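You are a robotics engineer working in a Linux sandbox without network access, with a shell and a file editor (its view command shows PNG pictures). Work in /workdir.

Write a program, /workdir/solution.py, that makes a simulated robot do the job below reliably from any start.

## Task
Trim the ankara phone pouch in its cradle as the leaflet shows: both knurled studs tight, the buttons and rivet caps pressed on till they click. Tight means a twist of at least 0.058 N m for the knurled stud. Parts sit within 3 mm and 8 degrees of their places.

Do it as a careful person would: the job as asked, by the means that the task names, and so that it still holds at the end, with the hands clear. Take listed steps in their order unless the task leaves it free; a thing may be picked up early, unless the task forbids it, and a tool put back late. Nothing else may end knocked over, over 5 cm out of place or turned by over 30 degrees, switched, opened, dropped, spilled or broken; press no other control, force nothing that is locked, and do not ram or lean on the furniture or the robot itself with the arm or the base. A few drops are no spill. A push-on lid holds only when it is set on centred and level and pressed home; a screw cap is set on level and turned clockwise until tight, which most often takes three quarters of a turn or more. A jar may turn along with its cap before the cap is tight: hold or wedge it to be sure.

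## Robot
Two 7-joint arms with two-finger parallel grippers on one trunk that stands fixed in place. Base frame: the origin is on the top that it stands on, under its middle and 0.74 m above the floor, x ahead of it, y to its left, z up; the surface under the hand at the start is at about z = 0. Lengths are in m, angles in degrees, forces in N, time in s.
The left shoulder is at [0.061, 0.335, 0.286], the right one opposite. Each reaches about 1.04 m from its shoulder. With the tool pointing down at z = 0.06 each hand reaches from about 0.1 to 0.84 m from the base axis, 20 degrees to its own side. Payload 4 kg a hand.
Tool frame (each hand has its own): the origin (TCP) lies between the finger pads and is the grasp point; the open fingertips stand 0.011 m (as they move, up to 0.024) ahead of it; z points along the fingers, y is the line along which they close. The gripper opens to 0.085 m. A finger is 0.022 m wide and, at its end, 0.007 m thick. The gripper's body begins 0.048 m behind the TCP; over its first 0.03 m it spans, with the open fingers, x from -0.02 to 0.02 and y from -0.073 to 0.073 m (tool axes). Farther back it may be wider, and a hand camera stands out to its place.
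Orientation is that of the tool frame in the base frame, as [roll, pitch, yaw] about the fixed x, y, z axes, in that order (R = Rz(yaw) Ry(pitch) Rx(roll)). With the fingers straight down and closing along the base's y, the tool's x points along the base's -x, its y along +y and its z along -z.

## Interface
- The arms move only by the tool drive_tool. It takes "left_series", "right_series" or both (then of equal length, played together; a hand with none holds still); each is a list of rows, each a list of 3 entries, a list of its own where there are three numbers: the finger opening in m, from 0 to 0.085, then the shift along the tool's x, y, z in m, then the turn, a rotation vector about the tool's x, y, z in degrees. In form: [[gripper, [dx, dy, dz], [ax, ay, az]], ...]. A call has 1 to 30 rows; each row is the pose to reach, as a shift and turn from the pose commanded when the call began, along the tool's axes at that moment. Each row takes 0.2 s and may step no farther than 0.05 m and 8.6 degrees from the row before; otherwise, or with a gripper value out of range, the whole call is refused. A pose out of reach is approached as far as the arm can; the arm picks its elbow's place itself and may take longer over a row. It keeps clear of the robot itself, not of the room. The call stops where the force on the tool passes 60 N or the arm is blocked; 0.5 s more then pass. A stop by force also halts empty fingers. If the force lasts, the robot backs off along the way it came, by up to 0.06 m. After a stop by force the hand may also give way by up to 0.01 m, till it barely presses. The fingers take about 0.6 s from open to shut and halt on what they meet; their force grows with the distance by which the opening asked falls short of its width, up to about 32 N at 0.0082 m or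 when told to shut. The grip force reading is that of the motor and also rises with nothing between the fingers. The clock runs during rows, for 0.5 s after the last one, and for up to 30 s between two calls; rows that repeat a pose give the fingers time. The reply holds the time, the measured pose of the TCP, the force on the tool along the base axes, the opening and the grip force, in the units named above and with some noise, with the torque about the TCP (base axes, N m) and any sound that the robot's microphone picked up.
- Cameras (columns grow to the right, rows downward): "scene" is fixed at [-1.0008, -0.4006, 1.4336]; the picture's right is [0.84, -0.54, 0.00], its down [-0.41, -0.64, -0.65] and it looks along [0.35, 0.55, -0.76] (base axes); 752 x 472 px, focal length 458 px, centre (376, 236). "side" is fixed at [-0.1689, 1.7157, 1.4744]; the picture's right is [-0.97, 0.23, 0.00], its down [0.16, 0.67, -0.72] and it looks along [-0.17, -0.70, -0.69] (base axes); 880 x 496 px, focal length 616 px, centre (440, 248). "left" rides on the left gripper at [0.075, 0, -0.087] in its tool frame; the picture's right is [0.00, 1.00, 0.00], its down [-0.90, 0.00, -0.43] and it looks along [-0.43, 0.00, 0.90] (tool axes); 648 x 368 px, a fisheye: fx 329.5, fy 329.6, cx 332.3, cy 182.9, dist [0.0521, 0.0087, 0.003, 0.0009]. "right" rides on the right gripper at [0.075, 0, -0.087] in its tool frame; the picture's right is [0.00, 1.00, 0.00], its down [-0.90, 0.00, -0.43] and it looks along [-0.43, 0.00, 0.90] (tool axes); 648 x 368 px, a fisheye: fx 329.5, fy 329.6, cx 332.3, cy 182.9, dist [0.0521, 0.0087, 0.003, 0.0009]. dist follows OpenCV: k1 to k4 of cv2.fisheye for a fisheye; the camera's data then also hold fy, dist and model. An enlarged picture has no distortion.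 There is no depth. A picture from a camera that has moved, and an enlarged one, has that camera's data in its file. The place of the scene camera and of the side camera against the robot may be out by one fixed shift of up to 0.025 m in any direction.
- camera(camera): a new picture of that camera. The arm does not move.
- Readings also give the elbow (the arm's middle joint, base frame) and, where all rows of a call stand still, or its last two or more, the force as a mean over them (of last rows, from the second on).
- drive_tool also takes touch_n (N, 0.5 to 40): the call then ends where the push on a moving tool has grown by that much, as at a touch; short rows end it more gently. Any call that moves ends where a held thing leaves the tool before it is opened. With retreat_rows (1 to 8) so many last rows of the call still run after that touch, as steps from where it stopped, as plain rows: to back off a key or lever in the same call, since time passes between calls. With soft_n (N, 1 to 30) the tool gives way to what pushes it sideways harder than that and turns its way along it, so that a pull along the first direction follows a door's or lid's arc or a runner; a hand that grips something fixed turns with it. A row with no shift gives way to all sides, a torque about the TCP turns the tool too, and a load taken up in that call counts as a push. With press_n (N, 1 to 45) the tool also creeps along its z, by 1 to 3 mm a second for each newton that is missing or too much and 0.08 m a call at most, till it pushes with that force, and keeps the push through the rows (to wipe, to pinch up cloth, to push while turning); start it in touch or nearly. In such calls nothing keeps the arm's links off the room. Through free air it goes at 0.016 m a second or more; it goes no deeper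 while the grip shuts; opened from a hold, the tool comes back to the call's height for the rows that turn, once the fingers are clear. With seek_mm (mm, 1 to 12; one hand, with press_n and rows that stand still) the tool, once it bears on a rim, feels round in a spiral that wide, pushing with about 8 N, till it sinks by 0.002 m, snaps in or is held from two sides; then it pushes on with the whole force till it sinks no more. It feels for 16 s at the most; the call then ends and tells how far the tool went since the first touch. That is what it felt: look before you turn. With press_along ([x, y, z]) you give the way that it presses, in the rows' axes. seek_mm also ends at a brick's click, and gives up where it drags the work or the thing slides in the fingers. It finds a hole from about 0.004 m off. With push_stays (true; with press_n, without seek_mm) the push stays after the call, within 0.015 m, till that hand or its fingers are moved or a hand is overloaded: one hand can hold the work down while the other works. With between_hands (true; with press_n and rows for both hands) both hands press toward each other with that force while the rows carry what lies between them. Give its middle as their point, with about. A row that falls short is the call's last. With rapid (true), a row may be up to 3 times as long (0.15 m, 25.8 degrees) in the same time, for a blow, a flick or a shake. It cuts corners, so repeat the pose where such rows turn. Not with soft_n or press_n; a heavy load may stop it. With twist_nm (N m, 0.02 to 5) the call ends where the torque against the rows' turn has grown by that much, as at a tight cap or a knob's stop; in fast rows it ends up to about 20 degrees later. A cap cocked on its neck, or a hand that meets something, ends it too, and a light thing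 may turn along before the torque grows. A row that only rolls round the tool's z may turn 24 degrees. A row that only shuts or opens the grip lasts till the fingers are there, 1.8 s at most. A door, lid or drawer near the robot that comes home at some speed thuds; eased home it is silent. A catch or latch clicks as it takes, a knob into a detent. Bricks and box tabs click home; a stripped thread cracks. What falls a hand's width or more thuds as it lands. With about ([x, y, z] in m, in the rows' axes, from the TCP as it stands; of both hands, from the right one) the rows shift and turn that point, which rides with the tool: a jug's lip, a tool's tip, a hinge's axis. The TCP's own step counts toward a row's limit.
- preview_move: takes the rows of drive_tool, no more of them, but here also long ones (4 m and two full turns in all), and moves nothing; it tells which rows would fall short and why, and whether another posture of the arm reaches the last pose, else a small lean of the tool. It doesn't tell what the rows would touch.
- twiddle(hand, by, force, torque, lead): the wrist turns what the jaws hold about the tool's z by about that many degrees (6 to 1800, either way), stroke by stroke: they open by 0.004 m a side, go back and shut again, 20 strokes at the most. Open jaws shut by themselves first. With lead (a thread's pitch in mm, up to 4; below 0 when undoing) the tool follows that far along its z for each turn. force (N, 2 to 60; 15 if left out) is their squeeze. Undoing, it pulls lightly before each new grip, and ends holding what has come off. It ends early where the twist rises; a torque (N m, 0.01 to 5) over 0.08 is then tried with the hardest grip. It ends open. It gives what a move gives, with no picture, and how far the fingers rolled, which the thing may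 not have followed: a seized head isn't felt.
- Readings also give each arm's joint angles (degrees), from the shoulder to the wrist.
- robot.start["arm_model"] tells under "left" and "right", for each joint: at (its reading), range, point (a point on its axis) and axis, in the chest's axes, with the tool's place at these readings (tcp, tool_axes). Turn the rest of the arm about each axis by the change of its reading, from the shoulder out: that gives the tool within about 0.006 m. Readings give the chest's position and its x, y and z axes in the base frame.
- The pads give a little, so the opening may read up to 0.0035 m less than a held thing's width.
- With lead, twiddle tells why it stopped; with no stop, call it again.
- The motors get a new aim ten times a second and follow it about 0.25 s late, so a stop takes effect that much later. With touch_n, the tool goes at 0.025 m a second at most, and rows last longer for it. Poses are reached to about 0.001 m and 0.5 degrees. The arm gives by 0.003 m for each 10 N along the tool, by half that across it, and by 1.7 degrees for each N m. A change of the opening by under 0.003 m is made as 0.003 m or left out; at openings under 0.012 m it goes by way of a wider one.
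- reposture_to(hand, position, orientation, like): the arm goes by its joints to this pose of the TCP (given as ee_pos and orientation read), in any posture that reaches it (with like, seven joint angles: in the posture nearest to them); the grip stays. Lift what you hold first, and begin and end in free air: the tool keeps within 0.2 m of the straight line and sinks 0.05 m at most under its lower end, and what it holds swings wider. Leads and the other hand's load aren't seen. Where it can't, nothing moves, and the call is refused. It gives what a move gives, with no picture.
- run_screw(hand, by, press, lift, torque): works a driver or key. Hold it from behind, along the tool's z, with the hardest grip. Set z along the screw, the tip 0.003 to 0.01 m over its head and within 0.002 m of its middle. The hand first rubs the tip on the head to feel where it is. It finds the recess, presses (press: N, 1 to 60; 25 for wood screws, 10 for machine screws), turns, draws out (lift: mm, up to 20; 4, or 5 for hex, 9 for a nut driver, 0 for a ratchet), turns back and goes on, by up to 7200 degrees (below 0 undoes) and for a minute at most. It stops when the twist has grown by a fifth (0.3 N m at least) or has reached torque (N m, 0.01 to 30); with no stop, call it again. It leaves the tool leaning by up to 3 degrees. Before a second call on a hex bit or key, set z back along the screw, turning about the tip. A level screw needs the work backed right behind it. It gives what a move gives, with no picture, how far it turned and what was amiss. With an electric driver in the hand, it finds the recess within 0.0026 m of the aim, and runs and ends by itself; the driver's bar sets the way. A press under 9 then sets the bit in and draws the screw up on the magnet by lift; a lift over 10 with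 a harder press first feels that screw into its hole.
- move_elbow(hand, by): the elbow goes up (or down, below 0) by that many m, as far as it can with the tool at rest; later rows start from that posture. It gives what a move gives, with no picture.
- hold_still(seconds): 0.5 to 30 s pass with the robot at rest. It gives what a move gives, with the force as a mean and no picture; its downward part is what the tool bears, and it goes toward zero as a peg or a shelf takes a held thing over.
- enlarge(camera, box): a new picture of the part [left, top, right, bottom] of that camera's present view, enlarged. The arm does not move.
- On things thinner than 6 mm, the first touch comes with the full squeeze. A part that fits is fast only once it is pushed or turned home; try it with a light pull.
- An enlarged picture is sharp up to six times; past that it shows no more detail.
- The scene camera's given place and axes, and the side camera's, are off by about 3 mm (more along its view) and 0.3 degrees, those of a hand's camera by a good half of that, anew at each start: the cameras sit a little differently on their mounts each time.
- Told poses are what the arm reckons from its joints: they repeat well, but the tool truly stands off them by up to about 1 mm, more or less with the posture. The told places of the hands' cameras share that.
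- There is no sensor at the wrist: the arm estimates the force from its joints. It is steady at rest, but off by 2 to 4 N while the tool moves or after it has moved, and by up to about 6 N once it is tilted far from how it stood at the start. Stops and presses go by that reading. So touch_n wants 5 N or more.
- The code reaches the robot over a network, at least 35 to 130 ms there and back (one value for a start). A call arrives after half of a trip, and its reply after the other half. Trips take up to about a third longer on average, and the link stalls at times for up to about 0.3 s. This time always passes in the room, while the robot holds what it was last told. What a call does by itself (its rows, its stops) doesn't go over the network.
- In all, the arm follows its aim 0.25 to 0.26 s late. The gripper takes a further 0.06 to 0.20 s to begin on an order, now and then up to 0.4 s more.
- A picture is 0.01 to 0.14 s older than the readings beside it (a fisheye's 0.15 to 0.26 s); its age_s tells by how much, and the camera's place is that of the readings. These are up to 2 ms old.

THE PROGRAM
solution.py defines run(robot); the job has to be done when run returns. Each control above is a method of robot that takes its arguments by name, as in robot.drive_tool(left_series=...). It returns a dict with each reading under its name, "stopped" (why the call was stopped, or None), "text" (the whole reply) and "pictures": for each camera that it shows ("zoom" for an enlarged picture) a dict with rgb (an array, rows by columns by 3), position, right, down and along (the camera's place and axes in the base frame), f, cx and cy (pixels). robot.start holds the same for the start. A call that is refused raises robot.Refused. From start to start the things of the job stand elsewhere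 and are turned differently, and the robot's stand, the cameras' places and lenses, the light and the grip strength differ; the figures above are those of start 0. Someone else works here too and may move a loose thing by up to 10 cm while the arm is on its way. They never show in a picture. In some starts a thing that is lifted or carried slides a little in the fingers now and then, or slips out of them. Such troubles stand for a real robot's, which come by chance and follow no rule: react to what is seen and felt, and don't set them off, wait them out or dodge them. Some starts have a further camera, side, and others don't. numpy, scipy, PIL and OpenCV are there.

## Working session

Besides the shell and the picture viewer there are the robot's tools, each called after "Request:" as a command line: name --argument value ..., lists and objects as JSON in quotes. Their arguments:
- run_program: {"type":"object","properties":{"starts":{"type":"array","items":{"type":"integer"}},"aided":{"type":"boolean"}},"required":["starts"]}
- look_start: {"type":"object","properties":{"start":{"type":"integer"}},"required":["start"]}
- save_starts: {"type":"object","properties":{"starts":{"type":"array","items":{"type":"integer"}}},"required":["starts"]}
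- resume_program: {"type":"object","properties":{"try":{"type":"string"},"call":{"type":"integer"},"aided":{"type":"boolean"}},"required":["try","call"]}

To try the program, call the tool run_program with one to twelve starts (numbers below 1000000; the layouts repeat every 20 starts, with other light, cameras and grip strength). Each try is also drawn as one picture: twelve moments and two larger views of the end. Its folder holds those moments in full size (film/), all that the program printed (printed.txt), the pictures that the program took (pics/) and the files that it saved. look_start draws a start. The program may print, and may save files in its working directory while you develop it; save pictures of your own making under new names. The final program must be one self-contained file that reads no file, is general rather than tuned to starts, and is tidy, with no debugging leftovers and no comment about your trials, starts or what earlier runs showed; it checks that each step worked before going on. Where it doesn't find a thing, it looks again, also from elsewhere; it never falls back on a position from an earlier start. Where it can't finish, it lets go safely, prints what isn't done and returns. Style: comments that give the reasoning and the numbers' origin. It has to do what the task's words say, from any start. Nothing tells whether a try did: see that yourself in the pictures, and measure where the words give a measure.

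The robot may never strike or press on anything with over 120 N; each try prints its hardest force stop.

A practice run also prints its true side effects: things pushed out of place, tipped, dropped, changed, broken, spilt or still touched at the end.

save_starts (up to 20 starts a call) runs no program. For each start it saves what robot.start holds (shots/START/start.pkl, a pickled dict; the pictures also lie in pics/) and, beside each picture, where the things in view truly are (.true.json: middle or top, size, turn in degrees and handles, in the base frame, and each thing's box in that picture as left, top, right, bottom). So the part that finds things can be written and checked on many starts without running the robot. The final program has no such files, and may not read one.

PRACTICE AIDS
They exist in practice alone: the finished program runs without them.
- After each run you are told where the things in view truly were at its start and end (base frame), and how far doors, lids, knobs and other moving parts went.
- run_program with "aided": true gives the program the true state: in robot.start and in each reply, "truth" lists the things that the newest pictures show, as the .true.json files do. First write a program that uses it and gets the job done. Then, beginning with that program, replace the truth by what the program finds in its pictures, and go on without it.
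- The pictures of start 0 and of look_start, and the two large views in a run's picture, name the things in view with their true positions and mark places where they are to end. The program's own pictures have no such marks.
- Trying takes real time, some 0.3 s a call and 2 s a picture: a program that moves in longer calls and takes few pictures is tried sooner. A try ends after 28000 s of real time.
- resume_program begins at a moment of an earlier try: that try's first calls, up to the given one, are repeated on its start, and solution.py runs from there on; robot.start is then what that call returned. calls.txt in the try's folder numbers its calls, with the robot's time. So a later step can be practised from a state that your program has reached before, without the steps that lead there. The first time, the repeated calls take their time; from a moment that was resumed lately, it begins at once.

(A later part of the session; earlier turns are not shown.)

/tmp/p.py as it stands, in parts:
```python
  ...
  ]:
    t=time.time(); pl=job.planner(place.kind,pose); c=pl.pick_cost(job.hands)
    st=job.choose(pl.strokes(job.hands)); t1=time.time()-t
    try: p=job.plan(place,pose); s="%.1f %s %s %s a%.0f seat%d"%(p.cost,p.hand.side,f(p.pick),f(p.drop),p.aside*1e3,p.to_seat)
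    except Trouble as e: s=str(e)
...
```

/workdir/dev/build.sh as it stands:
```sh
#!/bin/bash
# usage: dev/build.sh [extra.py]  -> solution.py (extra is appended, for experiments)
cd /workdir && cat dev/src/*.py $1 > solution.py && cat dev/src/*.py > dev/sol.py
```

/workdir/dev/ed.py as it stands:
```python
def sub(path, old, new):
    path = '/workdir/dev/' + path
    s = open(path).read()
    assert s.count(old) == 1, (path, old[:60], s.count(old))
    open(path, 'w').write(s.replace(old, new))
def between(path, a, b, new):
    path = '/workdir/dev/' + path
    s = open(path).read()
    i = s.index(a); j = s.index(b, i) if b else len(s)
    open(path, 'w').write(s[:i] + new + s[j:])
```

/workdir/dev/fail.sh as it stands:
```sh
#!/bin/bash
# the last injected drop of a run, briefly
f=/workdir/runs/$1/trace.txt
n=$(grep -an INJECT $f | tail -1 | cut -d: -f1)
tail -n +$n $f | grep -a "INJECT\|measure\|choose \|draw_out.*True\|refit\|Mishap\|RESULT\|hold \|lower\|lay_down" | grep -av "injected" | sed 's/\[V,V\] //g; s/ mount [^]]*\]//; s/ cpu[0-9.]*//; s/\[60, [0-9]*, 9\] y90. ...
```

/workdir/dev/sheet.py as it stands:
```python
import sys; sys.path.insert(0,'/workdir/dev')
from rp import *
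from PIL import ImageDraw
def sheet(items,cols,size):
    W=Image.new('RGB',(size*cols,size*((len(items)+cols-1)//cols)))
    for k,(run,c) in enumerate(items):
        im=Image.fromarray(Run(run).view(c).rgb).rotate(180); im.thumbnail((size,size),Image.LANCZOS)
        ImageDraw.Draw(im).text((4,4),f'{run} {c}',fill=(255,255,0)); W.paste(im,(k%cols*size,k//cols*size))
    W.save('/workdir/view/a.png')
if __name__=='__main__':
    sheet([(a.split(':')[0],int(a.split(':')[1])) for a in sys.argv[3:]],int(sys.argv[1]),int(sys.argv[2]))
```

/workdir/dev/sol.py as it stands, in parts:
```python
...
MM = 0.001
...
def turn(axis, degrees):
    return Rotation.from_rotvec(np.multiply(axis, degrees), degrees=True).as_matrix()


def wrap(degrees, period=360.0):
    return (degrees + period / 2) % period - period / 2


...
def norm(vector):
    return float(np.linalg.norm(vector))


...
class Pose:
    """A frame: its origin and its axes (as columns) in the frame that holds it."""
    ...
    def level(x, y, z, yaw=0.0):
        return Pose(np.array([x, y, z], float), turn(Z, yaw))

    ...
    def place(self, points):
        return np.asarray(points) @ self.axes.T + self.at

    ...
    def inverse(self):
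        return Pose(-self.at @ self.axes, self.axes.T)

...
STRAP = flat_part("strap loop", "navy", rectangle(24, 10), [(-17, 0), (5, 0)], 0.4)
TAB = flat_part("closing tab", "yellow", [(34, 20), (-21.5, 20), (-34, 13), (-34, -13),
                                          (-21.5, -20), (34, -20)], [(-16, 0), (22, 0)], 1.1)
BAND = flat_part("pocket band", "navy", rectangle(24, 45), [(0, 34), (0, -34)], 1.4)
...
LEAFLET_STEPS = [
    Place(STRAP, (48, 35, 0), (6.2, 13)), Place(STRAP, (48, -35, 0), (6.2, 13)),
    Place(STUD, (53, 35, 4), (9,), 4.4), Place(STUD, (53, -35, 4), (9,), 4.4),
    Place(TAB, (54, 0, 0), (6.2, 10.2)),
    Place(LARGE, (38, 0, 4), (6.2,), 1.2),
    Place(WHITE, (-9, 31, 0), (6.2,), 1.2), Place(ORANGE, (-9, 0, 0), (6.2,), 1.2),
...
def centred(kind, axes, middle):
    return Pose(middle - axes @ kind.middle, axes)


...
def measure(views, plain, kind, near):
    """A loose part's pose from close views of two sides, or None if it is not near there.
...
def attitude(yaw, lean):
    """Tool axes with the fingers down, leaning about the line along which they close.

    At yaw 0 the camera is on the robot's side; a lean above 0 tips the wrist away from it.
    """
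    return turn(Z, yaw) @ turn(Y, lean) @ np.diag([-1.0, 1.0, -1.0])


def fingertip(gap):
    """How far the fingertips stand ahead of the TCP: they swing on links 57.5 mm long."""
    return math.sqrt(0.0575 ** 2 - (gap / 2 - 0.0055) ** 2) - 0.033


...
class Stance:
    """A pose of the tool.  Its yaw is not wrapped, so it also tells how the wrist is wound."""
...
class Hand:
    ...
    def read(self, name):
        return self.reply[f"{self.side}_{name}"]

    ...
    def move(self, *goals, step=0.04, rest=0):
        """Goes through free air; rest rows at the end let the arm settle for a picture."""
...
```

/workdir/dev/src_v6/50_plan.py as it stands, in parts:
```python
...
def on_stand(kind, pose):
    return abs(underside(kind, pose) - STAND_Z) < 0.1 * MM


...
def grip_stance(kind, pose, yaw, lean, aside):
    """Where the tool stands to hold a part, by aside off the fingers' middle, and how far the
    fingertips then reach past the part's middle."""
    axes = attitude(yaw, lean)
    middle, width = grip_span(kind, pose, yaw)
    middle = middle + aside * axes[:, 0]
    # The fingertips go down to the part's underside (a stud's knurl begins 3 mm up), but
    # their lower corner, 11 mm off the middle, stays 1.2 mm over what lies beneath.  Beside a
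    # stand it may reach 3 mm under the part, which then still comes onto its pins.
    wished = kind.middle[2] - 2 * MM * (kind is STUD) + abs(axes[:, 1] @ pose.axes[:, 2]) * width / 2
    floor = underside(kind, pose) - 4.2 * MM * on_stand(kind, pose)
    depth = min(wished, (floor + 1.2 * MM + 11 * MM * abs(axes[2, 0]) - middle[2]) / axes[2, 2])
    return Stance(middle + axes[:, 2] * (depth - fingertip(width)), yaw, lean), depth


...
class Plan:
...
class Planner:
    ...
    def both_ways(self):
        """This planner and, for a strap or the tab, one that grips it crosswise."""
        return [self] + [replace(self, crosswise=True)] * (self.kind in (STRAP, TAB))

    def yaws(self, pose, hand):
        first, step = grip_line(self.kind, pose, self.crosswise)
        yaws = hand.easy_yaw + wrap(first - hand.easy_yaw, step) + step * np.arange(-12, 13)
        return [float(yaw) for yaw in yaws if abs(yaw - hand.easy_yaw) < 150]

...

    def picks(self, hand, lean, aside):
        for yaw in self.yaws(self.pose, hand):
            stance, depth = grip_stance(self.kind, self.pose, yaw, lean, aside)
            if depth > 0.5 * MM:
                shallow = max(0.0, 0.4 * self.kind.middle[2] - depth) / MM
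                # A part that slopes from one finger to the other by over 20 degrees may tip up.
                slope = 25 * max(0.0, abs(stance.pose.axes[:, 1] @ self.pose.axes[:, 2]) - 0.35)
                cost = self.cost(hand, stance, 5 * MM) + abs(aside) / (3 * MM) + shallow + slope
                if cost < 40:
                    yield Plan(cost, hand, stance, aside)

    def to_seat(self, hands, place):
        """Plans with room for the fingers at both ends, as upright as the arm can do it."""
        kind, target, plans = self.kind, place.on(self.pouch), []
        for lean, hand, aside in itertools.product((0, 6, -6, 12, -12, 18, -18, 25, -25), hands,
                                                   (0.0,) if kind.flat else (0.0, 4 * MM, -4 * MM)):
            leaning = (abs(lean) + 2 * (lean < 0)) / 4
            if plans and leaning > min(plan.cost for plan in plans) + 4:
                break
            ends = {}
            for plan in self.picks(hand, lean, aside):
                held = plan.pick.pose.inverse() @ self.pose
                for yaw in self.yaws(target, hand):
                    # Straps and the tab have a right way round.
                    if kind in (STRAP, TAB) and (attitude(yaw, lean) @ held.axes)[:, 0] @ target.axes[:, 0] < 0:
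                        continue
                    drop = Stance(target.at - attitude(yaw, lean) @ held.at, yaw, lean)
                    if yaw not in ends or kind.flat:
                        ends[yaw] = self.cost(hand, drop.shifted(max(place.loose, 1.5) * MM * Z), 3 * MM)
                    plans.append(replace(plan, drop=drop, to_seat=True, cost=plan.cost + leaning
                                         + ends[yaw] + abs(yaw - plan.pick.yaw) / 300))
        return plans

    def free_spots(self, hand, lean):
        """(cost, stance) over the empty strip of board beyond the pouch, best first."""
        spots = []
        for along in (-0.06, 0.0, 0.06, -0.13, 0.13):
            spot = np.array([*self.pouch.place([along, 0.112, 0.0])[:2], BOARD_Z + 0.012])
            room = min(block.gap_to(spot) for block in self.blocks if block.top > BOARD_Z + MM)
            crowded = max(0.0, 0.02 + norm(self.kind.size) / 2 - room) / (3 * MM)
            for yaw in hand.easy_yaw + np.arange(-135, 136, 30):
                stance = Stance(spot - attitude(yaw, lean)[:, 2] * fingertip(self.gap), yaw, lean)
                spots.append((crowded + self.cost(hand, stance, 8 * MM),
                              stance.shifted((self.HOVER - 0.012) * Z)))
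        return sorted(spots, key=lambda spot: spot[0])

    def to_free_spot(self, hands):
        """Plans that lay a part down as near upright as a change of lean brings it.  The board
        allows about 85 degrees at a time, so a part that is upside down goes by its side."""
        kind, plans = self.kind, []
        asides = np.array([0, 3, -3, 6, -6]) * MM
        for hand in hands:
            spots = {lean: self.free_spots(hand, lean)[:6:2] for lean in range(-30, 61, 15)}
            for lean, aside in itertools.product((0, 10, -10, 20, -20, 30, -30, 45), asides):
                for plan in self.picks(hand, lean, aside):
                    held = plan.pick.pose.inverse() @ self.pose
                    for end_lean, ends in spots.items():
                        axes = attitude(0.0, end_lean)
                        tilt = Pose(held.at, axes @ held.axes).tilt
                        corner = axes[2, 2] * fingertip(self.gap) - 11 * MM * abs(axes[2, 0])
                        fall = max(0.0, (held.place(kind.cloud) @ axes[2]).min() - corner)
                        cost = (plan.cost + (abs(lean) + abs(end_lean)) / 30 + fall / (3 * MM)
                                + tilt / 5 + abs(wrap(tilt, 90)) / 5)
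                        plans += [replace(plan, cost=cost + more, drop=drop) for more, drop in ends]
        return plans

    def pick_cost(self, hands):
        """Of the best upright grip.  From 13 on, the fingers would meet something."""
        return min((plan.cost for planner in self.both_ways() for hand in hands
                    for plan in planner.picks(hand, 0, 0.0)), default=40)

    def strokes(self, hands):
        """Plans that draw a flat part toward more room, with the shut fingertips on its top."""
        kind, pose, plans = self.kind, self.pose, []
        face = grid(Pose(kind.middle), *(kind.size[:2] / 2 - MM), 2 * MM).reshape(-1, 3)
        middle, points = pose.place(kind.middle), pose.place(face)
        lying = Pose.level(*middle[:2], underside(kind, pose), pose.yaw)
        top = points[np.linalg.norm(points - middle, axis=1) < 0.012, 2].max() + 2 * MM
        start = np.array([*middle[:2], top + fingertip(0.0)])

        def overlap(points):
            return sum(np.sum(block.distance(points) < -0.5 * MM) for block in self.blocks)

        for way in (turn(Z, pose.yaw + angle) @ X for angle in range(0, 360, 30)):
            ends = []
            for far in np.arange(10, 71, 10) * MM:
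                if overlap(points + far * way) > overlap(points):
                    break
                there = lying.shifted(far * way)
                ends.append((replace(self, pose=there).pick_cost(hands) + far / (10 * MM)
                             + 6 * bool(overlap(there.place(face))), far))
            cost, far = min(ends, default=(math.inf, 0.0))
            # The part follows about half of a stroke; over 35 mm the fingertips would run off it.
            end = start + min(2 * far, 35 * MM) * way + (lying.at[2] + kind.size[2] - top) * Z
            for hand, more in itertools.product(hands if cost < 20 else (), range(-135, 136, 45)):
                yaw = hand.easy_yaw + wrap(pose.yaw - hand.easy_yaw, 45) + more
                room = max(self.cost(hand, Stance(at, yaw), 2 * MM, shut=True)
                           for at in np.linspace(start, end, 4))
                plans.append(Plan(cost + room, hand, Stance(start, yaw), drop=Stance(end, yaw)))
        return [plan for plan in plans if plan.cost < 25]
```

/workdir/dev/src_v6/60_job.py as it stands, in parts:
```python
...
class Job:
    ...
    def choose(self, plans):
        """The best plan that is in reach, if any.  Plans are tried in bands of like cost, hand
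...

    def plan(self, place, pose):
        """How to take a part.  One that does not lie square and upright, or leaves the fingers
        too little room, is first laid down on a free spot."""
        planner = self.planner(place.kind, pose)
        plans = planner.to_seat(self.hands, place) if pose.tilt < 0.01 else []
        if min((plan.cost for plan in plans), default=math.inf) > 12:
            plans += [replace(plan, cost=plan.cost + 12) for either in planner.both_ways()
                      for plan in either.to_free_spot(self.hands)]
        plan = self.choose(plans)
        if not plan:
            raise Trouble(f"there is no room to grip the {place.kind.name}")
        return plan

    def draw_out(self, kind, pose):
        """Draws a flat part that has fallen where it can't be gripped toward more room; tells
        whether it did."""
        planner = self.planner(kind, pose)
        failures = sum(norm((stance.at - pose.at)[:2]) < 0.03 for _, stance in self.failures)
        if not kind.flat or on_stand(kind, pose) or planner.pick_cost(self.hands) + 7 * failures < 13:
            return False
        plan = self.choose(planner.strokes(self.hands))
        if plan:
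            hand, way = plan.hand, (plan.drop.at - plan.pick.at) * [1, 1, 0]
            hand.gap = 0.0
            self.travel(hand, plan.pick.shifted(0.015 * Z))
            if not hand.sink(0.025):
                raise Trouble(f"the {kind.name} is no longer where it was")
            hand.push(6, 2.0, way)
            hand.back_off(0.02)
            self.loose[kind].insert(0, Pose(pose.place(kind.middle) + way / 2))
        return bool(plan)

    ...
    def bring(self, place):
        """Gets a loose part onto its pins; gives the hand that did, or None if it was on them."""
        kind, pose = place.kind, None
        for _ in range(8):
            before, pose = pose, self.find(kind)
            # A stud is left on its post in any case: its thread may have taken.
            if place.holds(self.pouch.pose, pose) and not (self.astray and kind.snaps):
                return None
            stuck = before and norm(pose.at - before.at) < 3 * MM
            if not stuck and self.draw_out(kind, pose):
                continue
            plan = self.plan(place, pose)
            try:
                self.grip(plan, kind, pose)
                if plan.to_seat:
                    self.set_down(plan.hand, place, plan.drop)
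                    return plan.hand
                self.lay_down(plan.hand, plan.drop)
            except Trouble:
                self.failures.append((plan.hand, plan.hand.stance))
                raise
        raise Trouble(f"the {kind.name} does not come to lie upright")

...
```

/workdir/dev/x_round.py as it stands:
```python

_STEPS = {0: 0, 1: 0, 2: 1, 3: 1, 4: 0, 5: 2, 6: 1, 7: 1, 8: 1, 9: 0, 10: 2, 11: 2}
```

```bash
cd /workdir; bash dev/fail.sh 021_start24 30 150; echo; bash dev/fail.sh 021_start27 30 170
```

```text
1181 1998 INJECT pocket at S(291.0,346.0,90.0 y-180 l-12)
1227 2058 measure pocket [252.2, 258.6, 29.1] -> None TRUE [288, 346, 11] y-90.0 t0
1233 2066 measure pocket [284.3, 350.0, 21.0] -> P(287.4,345.9,9.0 y89.6 t0.0) TRUE [288, 346, 11] y-90.0 t0 q=0.22,0.12
1233 2066 choose [] -> None
1233 2066 choose [] -> None
1233 2066 PRINT Mishap: there is no room to grip the pocket band
1277 2133 measure pocket [252.5, 258.7, 28.8] -> None TRUE [288, 346, 11] y-90.0 t0
1282 2142 measure pocket [284.2, 347.0, 21.0] -> P(287.4,345.8,9.0 y89.6 t0.0) TRUE [288, 346, 11] y-90.0 t0 q=0.19,0.10
1282 2142 choose [] -> None
1282 2142 choose [] -> None
1282 2142 PRINT Mishap: there is no room to grip the pocket band
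1326 2205 measure pocket [252.2, 258.4, 29.2] -> None TRUE [288, 346, 11] y-90.0 t0
1331 2214 measure pocket [284.6, 349.6, 21.0] -> P(287.7,345.6,9.0 y89.7 t0.0) TRUE [288, 346, 11] y-90.0 t0 q=0.19,0.14
1331 2214 choose [] -> None
1331 2214 choose [] -> None
1331 2214 PRINT Mishap: there is no room to grip the pocket band
1375 2279 measure pocket [252.3, 258.7, 29.1] -> None TRUE [288, 346, 11] y-90.0 t0
1380 2288 measure pocket [284.3, 349.7, 21.0] -> P(287.5,345.8,9.0 y89.6 t0.0) TRUE [288, 346, 11] y-90.0 t0 q=0.22,0.16
1380 2288 choose [] -> None
1380 2288 choose [] -> None
1380 2288 PRINT Mishap: there is no room to grip the pocket band
1439 2371 measure pocket [252.4, 258.4, 29.0] -> None TRUE [288, 346, 11] y-90.0 t0
1444 2377 measure pocket [284.8, 347.0, 21.0] -> P(287.2,345.8,9.0 y89.7 t0.0) TRUE [288, 346, 11] y-90.0 t0 q=0.22,0.13
1444 2377 choose [] -> None
1444 2377 choose [] -> None
1444 2377 PRINT Mishap: there is no room to grip the pocket band
1488 2444 measure pocket [252.6, 258.6, 28.9] -> None TRUE [288, 346, 11] y-90.0 t0
1493 2450 measure pocket [284.0, 349.9, 21.0] -> P(287.7,345.3,9.0 y89.7 t0.0) TRUE [288, 346, 11] y-90.0 t0 q=0.16,0.09
1493 2450 choose [] -> None
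1493 2450 choose [] -> None

 243 382 INJECT strap at S(323.1,77.6,90.0 y-90 l0)
 289 447 measure strap [265.9, 201.1, 28.8] -> None TRUE [336, 193, 29] y-90.0 t0 [328, 54, 11] y-90.0 t0 
 294 453 measure strap [324.6, 60.8, 21.0] -> P(327.0,61.6,9.0 y-90.4 t0.0) TRUE [336, 193, 29] y-90.0 t0 [328, 54, 11] y-90.0 t0 q=0.40,0.28
 295 453 choose plans739 -> Plan(12.0 left S(327.0,53.4,28.1 y-180 l0) S(412.6,308.9,64.6 y-185 l0) a0 BENCH)
 297 464 refit L strap P(327.0,61.6,9.0 y-90.4 t0.0) 0.0045 -> P(327.3,61.5,9.0 y-90.5 t0.0) TRUE [336, 193, 29] y-90.0 t0 [328, 54, 11] y-90.0 t0 q=0.89
 303 472 hold L -> None at [327.2, 60.9, 9.0] gap 64.8 F 18 W [-1.6, 1.0, 1.4] held [0.4, -8.2, 16.8]
 304 473 !! grip Trouble: the left arm stopped: stopped in row 3 (left hand): the held thing left the tool; the commanded pose is now the measured one
 304 473 !! fit Trouble: the left arm stopped: stopped in row 3 (left hand): the held thing left the tool; the commanded pose is now the measured one
 304 473 PRINT Mishap: the left arm stopped: stopped in row 3 (left hand): the held thing left the tool; the commanded pose is now the measured one
 350 543 measure strap [265.6, 201.2, 28.8] -> None TRUE [336, 193, 29] y-90.0 t0 [328, 50, 11] y-91.0 t0 
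 355 549 measure strap [327.3, 72.3, 21.0] -> P(326.7,57.5,9.0 y-90.9 t0.0) TRUE [336, 193, 29] y-90.0 t0 [328, 50, 11] y-91.0 t0 q=0.34,0.31
 357 561 choose plans315 -> Plan(12.8 right S(326.6,49.2,28.1 y-181 l0) S(412.1,248.7,64.6 y-145 l0) a0 BENCH)
 359 566 refit R strap P(326.7,57.5,9.0 y-90.9 t0.0) 0.0045 -> P(322.4,61.4,9.0 y-91.5 t0.0) TRUE [336, 193, 29] y-90.0 t0 [343, 76, 11] y-90.0 t0 q=0.44
 366 574 !! hold Trouble: the strap loop is not in the fingers
 366 574 PRINT Mishap: the strap loop is not in the fingers
 412 642 measure strap [266.1, 201.6, 28.7] -> None TRUE [336, 193, 29] y-90.0 t0 [344, 75, 11] y-90.0 t0 
 417 648 measure strap [339.1, 78.2, 21.0] -> P(342.2,82.8,9.0 y-89.9 t0.0) TRUE [336, 193, 29] y-90.0 t0 [344, 75, 11] y-90.0 t0 q=0.51,0.37
 418 648 choose plans697 -> Plan(12.0 left S(342.2,74.5,28.1 y-180 l0) S(412.2,308.9,64.6 y-185 l0) a0 BENCH)
 420 657 refit L strap P(342.2,82.8,9.0 y-89.9 t0.0) 0.0045 -> P(342.7,83.0,9.0 y-89.9 t0.0) TRUE [336, 193, 29] y-90.0 t0 [344, 75, 11] y-90.0 t0 q=0.66
 426 665 hold L -> None at [342.7, 82.8, 9.0] gap 64.8 F 18 W [-1.6, 0.8, -0.6] held [0.7, -8.2, 16.0]
 427 666 > lay_down L S(412.2,308.9,64.6 y-185 l0)
 437 685 measure strap [415.4, 316.0, 12.3] -> P(414.7,315.9,9.0 y-95.0 t0.0) TRUE [336, 193, 29] y-90.0 t0 [415, 308, 11] y-95.0 t0 q=0.52,0.32
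 438 685 choose plans317 -> Plan(12.0 left S(414.0,307.7,28.1 y-185 l0) S(412.2,308.9,64.6 y-185 l0) a0 BENCH)
 440 695 refit L strap P(414.7,315.9,9.0 y-95.0 t0.0) 0.0045 -> P(415.0,315.8,9.0 y-95.0 t0.0) TRUE [336, 193, 29] y-90.0 t0 [415, 308, 11] y-95.0 t0 q=0.93
 446 702 hold L -> None at [415.0, 315.9, 9.0] gap 64.8 F 18 W [-1.3, 0.1, 2.1] held [-0.0, -8.2, 15.5]
 447 704 > lay_down L S(412.2,308.9,64.6 y-185 l0)
 457 719 measure strap [413.3, 316.9, 12.3] -> P(413.1,316.6,9.0 y-95.9 t0.0) TRUE [336, 193, 29] y-90.0 t0 [413, 309, 11] y-95.0 t0 q=0.49,0.34
 458 719 choose plans317 -> Plan(12.0 left S(412.2,308.4,28.1 y-186 l0) S(412.2,308.9,64.6 y-185 l0) a0 BENCH)
 460 729 refit L strap P(413.1,316.6,9.0 y-95.9 t0.0) 0.0045 -> P(413.1,317.0,9.0 y-95.2 t0.0) TRUE [336, 193, 29] y-90.0 t0 [413, 309, 11] y-95.0 t0 q=0.94
 465 736 hold L -> None at [413.2, 317.7, 9.0] gap 64.8 F 18 W [-0.8, 0.8, -1.9] held [0.5, -8.2, 15.8]
```

```bash
cd /workdir; cat > dev/seg.sh <<'E'
#!/bin/bash
# seg.sh run from to [width]: the recovery between two calls, briefly
awk -v a=$2 -v b=$3 '$1>=a && $1<=b' /workdir/runs/$1/trace.txt | grep -a "INJECT\|measure.*-> P\|choose \|refit\|Mishap\|RESULT\|hold \|lower\|feel_top\|sits" | sed 's/\[V,V\] //g; s/ mount [^]]*\]//; s/ cpu[0-9.]*//; s/\[60, [0-9]*, 9\] y90.0 t0//; s/plans[0-9]* //; s/\.[0-9]\([],) ]\)/\1/g; s/ W \[[^]]*\]//; s/-> None at//; s/\(refit . [a-z]*\) P([^)]*) [0-9.]*/\1/; s/\(measure [a-z]*\) \[[^]]*\]/\1/; s/, /,/g; s/  */ /g' | cut -d' ' -f2,4- | cut -c1-${4:-140}
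E
chmod +x dev/seg.sh; dev/seg.sh 021_start24 773 1091 120 | sed 's/^\([0-9]*\) /\1 /'; echo; dev/seg.sh 021_start30 168 417 120
```

```text
773 INJECT closing at S(294,187,90 y-199 l0)
773 RESULT closing0 again attempts 1 time 135 from 684
812 sits R closing0 -> False TRUE [304,190,29] y-105 t36
824 measure closing -> P(301,189,26 y-105 t35) TRUE [304,190,29] y-105 t36 q=0.36,0.26
825 choose -> Plan(4 left S(302,189,60 y-150 l0) S(336,180,40 y-150 l0) a0 BENCH)
835 measure closing -> P(307,189,23 y-104 t34) TRUE [310,190,25] y-105 t34 q=0.35,0.23
837 choose -> Plan(3 right S(308,189,57 y-149 l0) S(342,180,37 y-149 l0) a0 BENCH)
848 measure closing -> P(310,189,22 y-104 t31) TRUE [312,190,24] y-104 t32 q=0.34,0.27
848 choose [] -> None
848 PRINT Mishap: there is no room to grip the closing tab
885 sits R closing0 -> False TRUE [312,190,24] y-104 t32
897 measure closing -> P(311,189,22 y-104 t31) TRUE [312,190,24] y-104 t32 q=0.35,0.29
899 choose -> Plan(3 right S(312,189,56 y-149 l0) S(346,180,38 y-149 l0) a0 BENCH)
910 measure closing -> P(312,189,21 y-104 t30) TRUE [313,190,24] y-104 t31 q=0.31,0.21
910 choose [] -> None
910 PRINT Mishap: there is no room to grip the closing tab
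947 sits R closing0 -> False TRUE [313,190,24] y-104 t31
959 measure closing -> P(312,190,22 y-104 t30) TRUE [313,190,24] y-104 t31 q=0.24,0.18
961 choose -> Plan(3 right S(313,190,56 y-149 l0) S(346,181,37 y-149 l0) a0 BENCH)
972 measure closing -> P(315,186,19 y-95 t29) TRUE [318,186,22] y-95 t29 q=0.28,0.19
974 choose -> Plan(2 right S(316,186,53 y-140 l0) S(351,183,37 y-140 l0) a0 BENCH)
985 measure closing -> P(316,186,19 y-95 t29) TRUE [317,186,22] y-95 t29 q=0.28,0.18
987 choose -> Plan(30 right S(329,185,30 y-7 l30) S(364,201,63 y-145 l0) a-6 BENCH)
989 refit R closing P(316,186,19 y-95 t29) 0.0045 -> P(316,186,19 y-95 t29) TRUE [317,186,22] y-95 t29 q=0.87
995 !! hold Trouble: the closing tab is not in the fingers
995 PRINT Mishap: the closing tab is not in the fingers
1764 R closing0 -> False TRUE [319,187,21] y-93 t28
1782 closing -> P(317,185,19 y-92 t27) TRUE [319,187,21] y-93 t28 q=0.22,0.16
1793 -> Plan(2 right S(318,185,52 y-138 l0) S(348,167,37 y-138 l0) a0 BENCH)
1820 closing -> P(317,186,18 y-92 t27) TRUE [319,187,20] y-93 t27 q=0.21,0.14
1820 -> Plan(24 left S(323,185,34 y-184 l-30) S(364,200,63 y-185 l0) a-3 BENCH)
1832 L closing P(317,186,18 y-92 t27) 0.0045 -> P(318,187,18 y-92 t27) TRUE [319,187,20] y-93 t27 q=0.78
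1840 L [318,186,18] gap 68 F 21 held [2,-0,14]
1861 closing -> P(366,198,9 y-95 t0) TRUE [367,199,11] y-95 t0 q=0.31,0.21
1861 -> Plan(0 left S(366,198,27 y-185 l0) S(252,145,45 y-180 l0) a0)
1870 L closing P(366,198,9 y-95 t0) 0.0045 -> P(366,199,9 y-95 t0) TRUE [367,199,11] y-95 t0 q=0.86
1878 L [366,199,9] gap 68 F 22 held [-0,-0,15]
1878 L closing P(366,199,9 y-95 t0) 0.0025 -> P(366,200,9 y-95 t0) TRUE [367,200,11] y-95 t0 q=0.81
1881 closing at S(366,199,72 y-185 l0)
1881 closing0 again attempts 4 time 562 from 773

168 INJECT strap at S(358,169,90 y-125 l0)
168 RESULT strap35 again attempts 1 time 177 from 71
207 sits R strap35 -> False TRUE [361,159,25] y-127 t29 [362,-119,19] y-90 t0 [61,731,9] y90 t0
219 measure strap -> P(363,165,20 y-126 t29) TRUE [361,159,25] y-127 t29 [362,-119,19] y-90 t0 [61,731,9] y90 t0 q=0.35,
220 choose -> Plan(2 left S(364,165,54 y-171 l0) S(392,144,38 y-171 l0) a0 BENCH)
230 measure strap -> P(365,164,19 y-126 t26) TRUE [363,158,24] y-126 t28 [362,-119,19] y-90 t0 [61,731,9] y90 t0 q=0.35,
232 choose -> Plan(53 right S(369,169,39 y-126 l10) S(404,143,69 y-145 l30) a6 BENCH)
234 refit R strap P(365,164,19 y-126 t26) 0.0045 -> P(366,165,19 y-126 t26) TRUE [363,158,24] y-126 t28 [362,-119,19] y-
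236 PRINT Mishap: the fingers met something beside the strap loop
270 sits R strap35 -> False TRUE [363,158,24] y-126 t28 [362,-119,19] y-90 t0 [61,731,9] y90 t0
282 measure strap -> P(366,164,18 y-126 t27) TRUE [363,158,24] y-126 t28 [362,-119,19] y-90 t0 [61,731,9] y90 t0 q=0.23,
283 choose -> Plan(2 left S(366,164,51 y-171 l0) S(395,144,37 y-171 l0) a0 BENCH)
293 measure strap -> P(369,163,18 y-125 t25) TRUE [366,156,23] y-125 t25 [362,-119,19] y-90 t0 [61,731,9] y90 t0 q=0.25,
294 choose -> Plan(2 left S(370,163,50 y-170 l0) S(398,142,37 y-170 l0) a0 BENCH)
304 measure strap -> P(370,162,18 y-124 t25) TRUE [367,156,23] y-125 t26 [362,-119,19] y-90 t0 [61,731,9] y90 t0 q=0.21,
309 choose -> Plan(44 left S(378,172,37 y-305 l20) S(408,91,72 y-185 l15) a-3 BENCH)
311 refit L strap P(370,162,18 y-124 t25) 0.0045 -> P(370,162,18 y-124 t25) TRUE [367,156,23] y-125 t26 [362,-119,19] y-
313 PRINT Mishap: the fingers met something beside the strap loop
347 sits R strap35 -> False TRUE [367,156,22] y-124 t26 [362,-119,19] y-90 t0 [61,731,9] y90 t0
359 measure strap -> P(370,162,18 y-124 t24) TRUE [367,156,22] y-124 t26 [362,-119,19] y-90 t0 [61,731,9] y90 t0 q=0.23,
360 choose -> Plan(2 left S(370,162,50 y-169 l0) S(399,142,37 y-169 l0) a0 BENCH)
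370 measure strap -> P(370,162,18 y-123 t25) TRUE [368,156,22] y-124 t25 [362,-119,19] y-90 t0 [61,731,9] y90 t0 q=0.32,
371 choose -> Plan(39 left S(378,173,37 y-124 l-20) S(412,210,72 y-185 l0) a3 BENCH)
373 refit L strap P(370,162,18 y-123 t25) 0.0045 -> P(371,163,18 y-123 t25) TRUE [368,156,22] y-124 t25 [362,-119,19] y-
378 hold L [371,163,18] gap 20 F 21 held [-4,-0,21]
389 measure strap -> P(409,207,9 y174 t0) TRUE [401,209,11] y175 t0 [362,-119,19] y-90 t0 [61,731,9] y90 t0 q=0.17,0.12
391 choose -> Plan(0 right S(412,207,34 y-185 l0) S(336,105,52 y-89 l0) a0)
393 refit R strap P(409,207,9 y174 t0) 0.0045 -> P(410,209,9 y174 t0) TRUE [401,209,11] y175 t0 [362,-119,19] y-90 t0 [6
399 hold R [410,208,9] gap 20 F 16 held [-2,0,21]
400 refit R strap P(410,208,9 y174 t0) 0.0025 -> P(410,209,9 y174 t0) TRUE [401,209,11] y174 t0 [362,-119,19] y-90 t0 [6
402 hold R [336,102,45] gap 20 F 16 held [-2,-0,21]
404 refit R strap P(336,102,45 y-89 t0) 0.0025 -> P(336,102,45 y-89 t0) TRUE [337,93,47] y-90 t1 [362,-119,19] y-90 t0 [
411 hold R [336,103,27] gap 20 F 16 held [-2,0,21]
411 lower R strap35 [336,102,27] -> True TRUE [337,94,29] y-90 t0 [362,-119,19] y-90 t0 [61,731,9] y90 t0
417 sits R strap35 -> True TRUE [337,94,29] y-90 t0 [362,-119,19] y-90 t0 [61,731,9] y90 t0
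417 RESULT strap35 ok attempts 3 time 418 from 168
```

```bash
cd /workdir/dev; python3 sheet.py 4 330 021_start24:822 021_start30:219 021_start30:1198 021_start30:1588
```

```text
(no output)
```

View /workdir/view/a.png

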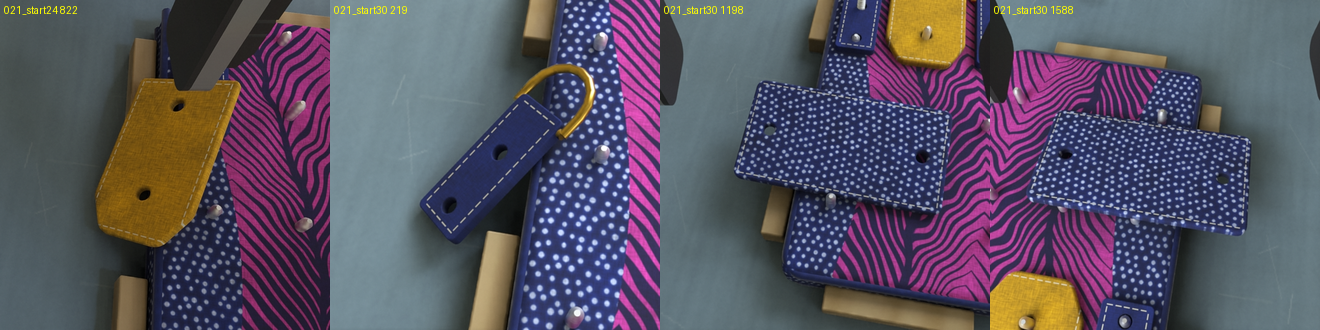

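```bash
cd /workdir; sed -i "s/| cut -d' ' -f2,4- /| sed 's\/^ *\\\\([0-9]*\\\\) [0-9]* \/\\\\1 \/; s\/ q=.*\/\/' /" dev/seg.sh; dev/seg.sh 021_start30 1145 1380 110 | grep -v "sits\|refit"; echo; dev/seg.sh 021_start24 152 330 130| grep -v "sits\|refit"; echo;  dev/seg.sh 021_start24 517 640 130| grep -v "sits\|refit"; echo; dev/seg.sh 021_start33 845 1200 110 | grep -v "sits\|refit"
```

```text
1145 INJECT pocket at S(317,195,90 y-181 l0)
1145 RESULT pocket0 again attempts 1 time 109 from 1069
1197 measure pocket -> P(331,182,31 y88 t0) TRUE [333,183,32] y-92 t8
1199 choose -> Plan(2 right S(331,182,59 y-136 l0) S(296,183,59 y-136 l0) a0 BENCH)
1212 measure pocket -> P(328,177,31 y91 t0) TRUE [331,179,32] y-89 t8
1214 choose -> Plan(2 right S(328,177,59 y-133 l0) S(293,176,59 y-133 l0) a0 BENCH)
1226 measure pocket -> P(328,179,31 y-87 t0) TRUE [330,179,32] y-88 t8
1227 choose -> Plan(19 left S(328,179,53 y-177 l0) S(297,207,49 y-179 l0) a0)
1235 !! hold Trouble: the pocket band is not in the fingers
1235 PRINT Mishap: the pocket band is not in the fingers
1287 measure pocket -> P(330,177,27 y93 t10) TRUE [330,179,32] y-87 t8
1289 choose -> Plan(7 right S(330,178,58 y-132 l0) S(365,180,51 y-132 l0) a0 BENCH)
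1301 measure pocket -> P(330,177,29 y92 t11) TRUE [330,179,32] y-87 t8
1303 choose -> Plan(30 right S(327,177,47 y-177 l0) S(412,147,69 y-145 l0) a-3 BENCH)
1310 !! hold Trouble: the pocket band is not in the fingers
1310 PRINT Mishap: the pocket band is not in the fingers
1357 measure pocket -> P(330,177,29 y92 t10) TRUE [330,178,32] y-88 t7
1359 choose -> Plan(5 right S(330,178,59 y-133 l0) S(365,179,54 y-133 l0) a0 BENCH)
1371 measure pocket -> P(331,178,29 y91 t10) TRUE [331,178,32] y-88 t7
1373 choose -> Plan(34 right S(328,178,48 y2 l0) S(412,147,69 y-145 l0) a3 BENCH)

152 INJECT strap at S(326,272,90 y-96 l0)
152 RESULT strap35 again attempts 1 time 146 from 69
203 measure strap -> P(329,268,9 y-94 t0) TRUE [330,260,11] y-95 t0 [312,-69,19] y-90 t0 [10,781,9] y90 t0
204 choose -> Plan(12 left S(329,260,28 y-184 l0) S(362,260,64 y-185 l0) a0 BENCH)
212 hold L [330,268,9] gap 64 F 18 held [0,-8,17]
213 PRINT Mishap: the left arm stopped: stopped in row 2 (left hand): the force on the tool passed its limit at 60 N (the readings
264 measure strap -> P(328,262,9 y-94 t0) TRUE [328,254,11] y-95 t0 [312,-69,19] y-90 t0 [10,781,9] y90 t0
266 choose -> Plan(12 right S(327,254,28 y-184 l0) S(362,259,64 y-145 l0) a0 BENCH)
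274 hold R [329,263,9] gap 64 F 20 held [0,-8,17]
275 PRINT Mishap: the right arm stopped: stopped in row 2 (right hand): the held thing left the tool; the commanded pose is now th
326 measure strap -> P(328,259,9 y-94 t0) TRUE [328,251,11] y-95 t0 [312,-69,19] y-90 t0 [10,781,9] y90 t0
328 choose -> Plan(1 right S(328,259,37 y-140 l0) S(326,239,37 y-140 l0) a0 BENCH)

517 INJECT strap at S(273,189,90 y-105 l0)
517 RESULT strap-35 again attempts 1 time 189 from 418
563 measure strap -> P(239,162,27 y-93 t0) TRUE [288,144,29] y-90 t0 [240,154,29] y-94 t0 [10,781,9] y90 t0
564 choose -> Plan(12 left S(239,154,46 y-184 l0) S(363,260,64 y-185 l0) a0 BENCH)
572 hold L [239,161,27] gap 62 F 13 held [-0,-8,18]
573 PRINT Mishap: the left arm stopped: stopped in row 4 (left hand): the held thing left the tool; the commanded pose is now the 
620 measure strap -> P(239,158,27 y-93 t0) TRUE [288,144,29] y-90 t0 [239,150,29] y-94 t0 [10,781,9] y90 t0
622 choose -> Plan(12 right S(238,150,46 y-184 l0) S(363,260,64 y-145 l0) a0 BENCH)
630 hold R [240,159,27] gap 65 F 22 held [0,-8,16]

845 INJECT pocket at S(322,195,90 y-181 l0)
845 RESULT pocket0 again attempts 2 time 166 from 724
891 measure pocket -> P(324,194,31 y88 t14) TRUE [322,193,35] y-92 t14
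892 choose -> Plan(6 left S(324,194,62 y-181 l0) S(359,193,53 y-181 l0) a0 BENCH)
903 measure pocket -> P(327,195,32 y91 t16) TRUE [325,193,35] y-90 t14
905 choose -> Plan(25 right S(314,194,50 y-179 l30) S(409,145,66 y-145 l30) a-3 BENCH)
916 hold R [325,192,32] gap 47 F 14 held [3,-0,21]
918 PRINT Mishap: the right arm stopped: stopped in row 10 (right hand): the held thing left the tool; the com
979 PRINT Mishap: no loose pocket band is to be seen
1023 measure pocket -> P(370,169,19 y115 t15) TRUE [372,170,24] y-66 t16
1024 choose -> Plan(4 left S(371,169,50 y-155 l0) S(399,149,35 y-155 l0) a0 BENCH)
1034 measure pocket -> P(370,171,19 y114 t15) TRUE [372,171,24] y-66 t16
1036 choose -> Plan(48 right S(367,169,40 y-155 l30) S(423,139,63 y-55 l45) a6 BENCH)
1044 hold R [370,170,19] gap 48 F 12 held [-8,-0,21]
1056 measure pocket -> P(418,145,9 y34 t0) TRUE [419,146,11] y35 t0
1057 choose -> Plan(0 left S(418,145,31 y-235 l0) S(303,209,49 y-180 l0) a0)
1065 hold L [418,145,9] gap 48 F 14 held [0,-0,19]
1069 INJECT pocket at S(303,209,76 y-180 l0)
1069 RESULT pocket0 again attempts 3 time 325 from 845
1121 PRINT Mishap: no loose pocket band is to be seen
1160 measure pocket -> P(304,210,35 y90 t23) TRUE [305,209,38] y90 t23
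1161 choose -> Plan(25 left S(304,211,49 y-180 l0) S(412,151,69 y-185 l0) a0 BENCH)
1169 hold L [305,208,35] gap 45 F 14 held [0,-0,12]
1180 measure pocket -> P(411,152,9 y84 t0) TRUE [412,150,11] y85 t0
1181 choose -> Plan(0 left S(411,152,31 y-185 l0) S(300,210,49 y-180 l0) a0)
1190 hold L [412,149,9] gap 48 F 13 held [0,0,19]
1193 hold L [301,209,41] gap 48 F 14 held [0,-0,19]
1200 hold L [301,207,26] gap 48 F 14 held [0,-0,19]
1200 lower L pocket0 [301,208,26] -> True TRUE [301,208,29] y90 t0
```

```bash
cd /workdir/dev; cat > /tmp/e3.py <<'E'
import sys; sys.path.insert(0,'/workdir/dev')
from ed import *
P='src/50_plan.py'
sub(P,'''    middle = middle + aside * axes[:, 0]
''','''    middle = middle + aside * (np.cross(axes[:, 1], -pose.axes[:, 2]) if kind.flat else axes[:, 0])
''')
between(P,'    def picks(','    def to_seat(','''    def picks(self, hand, lean, aside):
        kind, pose = self.kind, self.pose
        for yaw in self.yaws(pose, hand):
            stance, depth = grip_stance(kind, pose, yaw, lean, aside)
            along, across, _ = abs(pose.axes[:, 2] @ stance.pose.axes)
            # On the long side of a flat part even a fingertip's lower corner alone gets a hold.
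            if depth + kind.flat * along * 11 * MM > 0.5 * MM:
                shallow = max(0.0, 0.4 * kind.middle[2] - depth) / MM
                # A part that slopes from one finger to the other by over 20 degrees may tip up,
                # and the round wire of a D-ring is apt to slip.
                unsure = 25 * max(0.0, across - 0.35) + 13 * (kind is STRAP and self.crosswise)
                cost = self.cost(hand, stance, 5 * MM) + abs(aside) / (3 * MM) + shallow + unsure
                if cost < 40:
                    yield Plan(cost, hand, stance, aside)

    def all_picks(self, hand):
        """Picks at any lean, and off the middle by up to a quarter of a flat part's side."""
        kind = self.kind
        most = kind.size[int((kind is STRAP) == self.crosswise)] / 4 if kind.flat else 6 * MM
        for lean, share in itertools.product((0, 10, -10, 20, -20, 30, -30, 45), (0, 0.5, -0.5, 1, -1)):
            yield from self.picks(hand, lean, share * most)

''')
between(P,'''        kind, plans = self.kind, []
        asides =''','''    def pick_cost(''','''        kind, plans = self.kind, []
        for hand in hands:
            spots = {lean: self.free_spots(hand, lean)[:6:2] for lean in range(-30, 61, 15)}
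            for plan, (lean, ends) in itertools.product(self.all_picks(hand), spots.items()):
                held, axes = plan.pick.pose.inverse() @ self.pose, attitude(0.0, lean)
                tilt = Pose(held.at, axes @ held.axes).tilt
                corner = axes[2, 2] * fingertip(self.gap) - 11 * MM * abs(axes[2, 0])
                fall = max(0.0, (held.place(kind.cloud) @ axes[2]).min() - corner)
                cost = (plan.cost + (abs(plan.pick.lean) + abs(lean)) / 30 + fall / (3 * MM)
                        + tilt / 5 + abs(wrap(tilt, 90)) / 5)
                plans += [replace(plan, cost=cost + more, drop=drop) for more, drop in ends]
        return plans

''')
between(P,'    def pick_cost(','    def strokes(','')
sub(P,'''            crowded = max(0.0, 0.02 + norm(self.kind.size) / 2 - room) / (3 * MM)
''','''            crowded = max(0.0, 0.02 + norm(self.kind.size) / 2 - room) / (3 * MM)
            crowded += 3 * self.kind.flat * (norm((spot - self.pose.at)[:2]) < 0.03)
''')
sub(P,'''                ends.append((replace(self, pose=there).pick_cost(hands) + far / (10 * MM)
                             + 6 * bool(overlap(there.place(face))), far))
            cost, far = min(ends, default=(math.inf, 0.0))
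''','''                ends.append((cramped(there) + 6 * bool(overlap(there.place(face))) + far / (10 * MM), far))
            cost, far = min(ends, default=(math.inf, 0.0))
            # Down a slope of over 25 degrees the fingertips mostly slide, and the part stays.
            cost += 30 * max(0.0, way @ pose.axes[:, 2] - 0.3)
''')
sub(P,'''        for way in (turn(Z''','''        def cramped(there):
            tries = itertools.product(replace(self, pose=there).both_ways(), hands, (0, 12))
            return min((plan.cost for planner, hand, lean in tries
                        for plan in planner.picks(hand, lean, 0.0)), default=40)

        for way in (turn(Z''')
between(P,'''            for hand, more in itertools.product(hands if''','''        return [plan for plan in plans if plan.cost < 25]''','''            for hand, more, lean in itertools.product(hands if cost < 20 else (), range(-135, 136, 45), (0, 12)):
                yaw = hand.easy_yaw + wrap(pose.yaw - hand.easy_yaw, 45) + more
                line = [Stance(tip - attitude(yaw, lean)[:, 2] * fingertip(0.0), yaw, lean)
                        for tip in np.linspace(start, end, 4)]
                room = max(self.cost(hand, stance, 2 * MM, shut=True) for stance in line)
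                plans.append(Plan(cost + room + lean / 4, hand, line[0], drop=line[-1]))
''')
sub(P,"start = np.array([*middle[:2], top + fingertip(0.0)])","start = np.array([*middle[:2], top])")
J='src/60_job.py'
sub(J,'''    def plan(self, place, pose):
        """How to take a part.  One that does not lie square and upright, or leaves the fingers
        too little room, is first laid down on a free spot."""''','''    def plan(self, place, pose, moves):
        """How to take a part.  One that does not lie square and upright, or leaves the fingers
        too little room, is first laid down on a free spot; less readily with each such move."""''')
sub(J,"default=math.inf) > 12:","default=math.inf) > 12 + 8 * moves:")
sub(J,"        for _ in range(8):\n            before, pose","        for moves in range(8):\n            before, pose")
sub(J,"plan = self.plan(place, pose)","plan = self.plan(place, pose, moves)")
sub(J,"norm(pose.at - before.at) < 3 * MM","norm((pose.at - before.at)[:2]) < 3 * MM")
between(J,'''        planner = self.planner(kind, pose)
        failures =''','''        plan = self.choose(planner.strokes''','''        if not kind.flat or on_stand(kind, pose):
            return False
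        planner = self.planner(kind, pose)
        failures = sum(norm((stance.at - pose.at)[:2]) < 0.04 for _, stance in self.failures)
        # From a cost of 13 on, the fingers would meet something.
        if any(plan.cost + 7 * failures < 13 for either in planner.both_ways()
               for hand in self.hands for plan in either.all_picks(hand)):
            return False
''')
E
python3 /tmp/e3.py; cd ..; bash dev/build.sh; cd dev; sed -i 's/c=pl.pick_cost(job.hands)/c=min([q.cost for e in pl.both_ways() for h in job.hands for q in e.all_picks(h)]+[40])/; s/job.plan(place,pose)/job.plan(place,pose,0)/' /tmp/p.py
python3 - <<'E'
s=open('/tmp/p.py').read()
s=s.replace('''  ]:''','''  ("band dead zone",LEAFLET_STEPS[9],Pose.level(.288,.346,.009,90)),
  ("band on pins",LEAFLET_STEPS[9],centred(BAND,turn(Z,-90)@turn(X,-8),np.array([.331,.179,.032]))),
  ("strap ring on pouch",LEAFLET_STEPS[0],centred(STRAP,turn(Z,-126)@turn(Y,-29),np.array([.364,.171,.022]))),
  ("tab on pouch edge",LEAFLET_STEPS[4],centred(TAB,turn(Z,-104)@turn(X,-35),np.array([.352,.14,.028]))),
  ]:''')
open('/workdir/dev/t_plan.py','w').write(s)
E
python3 t_plan.py
```

```text
strap on stand pick 13.0 stroke 4.0 (386,100,48 y-135 l0) (386,135,37 y-135 l0) 1.3s 
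     27.0 left (381,92,31 y-180 l20) (418,210,64 y-185 l-15) a0 seat0 1.6s
strap flat beside stand pick 13.0 stroke 6.0 (382,100,37 y-90 l0) (382,65,37 y-90 l0) 1.5s 
     25.0 left (382,92,28 y-180 l0) (414,210,65 y-185 l0) a0 seat0 1.5s
strap between pick 13.0 stroke 5.7 (375,100,37 y-170 l0) (381,66,37 y-170 l0) 1.0s 
     25.0 left (376,92,28 y-170 l0) (414,210,65 y-185 l0) a0 seat0 1.5s
tab on block pick 0.0 stroke 1.0 (385,200,50 y-135 l0) (402,210,36 y-135 l0) 2.5s 
     13.5 left (392,200,39 y-180 l-20) (414,280,70 y-185 l0) a0 seat0 1.5s
band on pouch edge pick 0.0 stroke None 0.7s 
     13.3 left (372,170,45 y-180 l10) (419,280,68 y-185 l-15) a0 seat0 0.7s
band by pouch pick 27.2 stroke 2.0 (390,190,37 y-135 l0) (425,190,37 y-135 l0) 1.3s 
     27.5 right (390,190,32 y-90 l0) (302,208,50 y-180 l0) a0 seat1 0.8s
band dead zone pick 1.9 stroke 5.0 (284,342,37 y-135 l12) (267,312,37 y-135 l12) 1.0s 
     3.2 left (290,346,33 y-180 l-6) (304,208,51 y-180 l-6) a0 seat1 0.0s
band on pins pick 4.0 stroke 7.0 (331,179,60 y-135 l0) (366,179,52 y-135 l0) 0.6s 
     20.5 left (316,179,53 y-180 l10) (409,280,68 y-185 l15) a-11 seat0 0.7s
strap ring on pouch pick 26.7 stroke 3.0 (364,171,54 y-171 l0) (392,150,37 y-171 l0) 1.4s 
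     41.6 right (359,165,49 y-126 l0) (404,273,70 y-145 l30) a-12 seat0 1.4s
tab on pouch edge pick 15.8 stroke 4.0 (352,140,61 y-149 l0) (376,165,44 y-149 l0) 1.4s 
     31.3 left (352,140,43 y-194 l0) (407,21,62 y-185 l30) a0 seat0 1.4s
```

```bash
cd /workdir; printf '\n_STEPS = {0: 1, 1: 0, 2: 1, 3: 1, 4: 1, 5: 2, 6: 1, 7: 1, 8: 1, 9: 1, 10: 2, 11: 1}\n' > dev/x_round.py; bash dev/build.sh "dev/trace.py dev/x_drops.py dev/x_round.py"; python3 -c "import ast;ast.parse(open('solution.py').read())"; cp -r dev/src dev/src_v7
```

```text
(no output)
```

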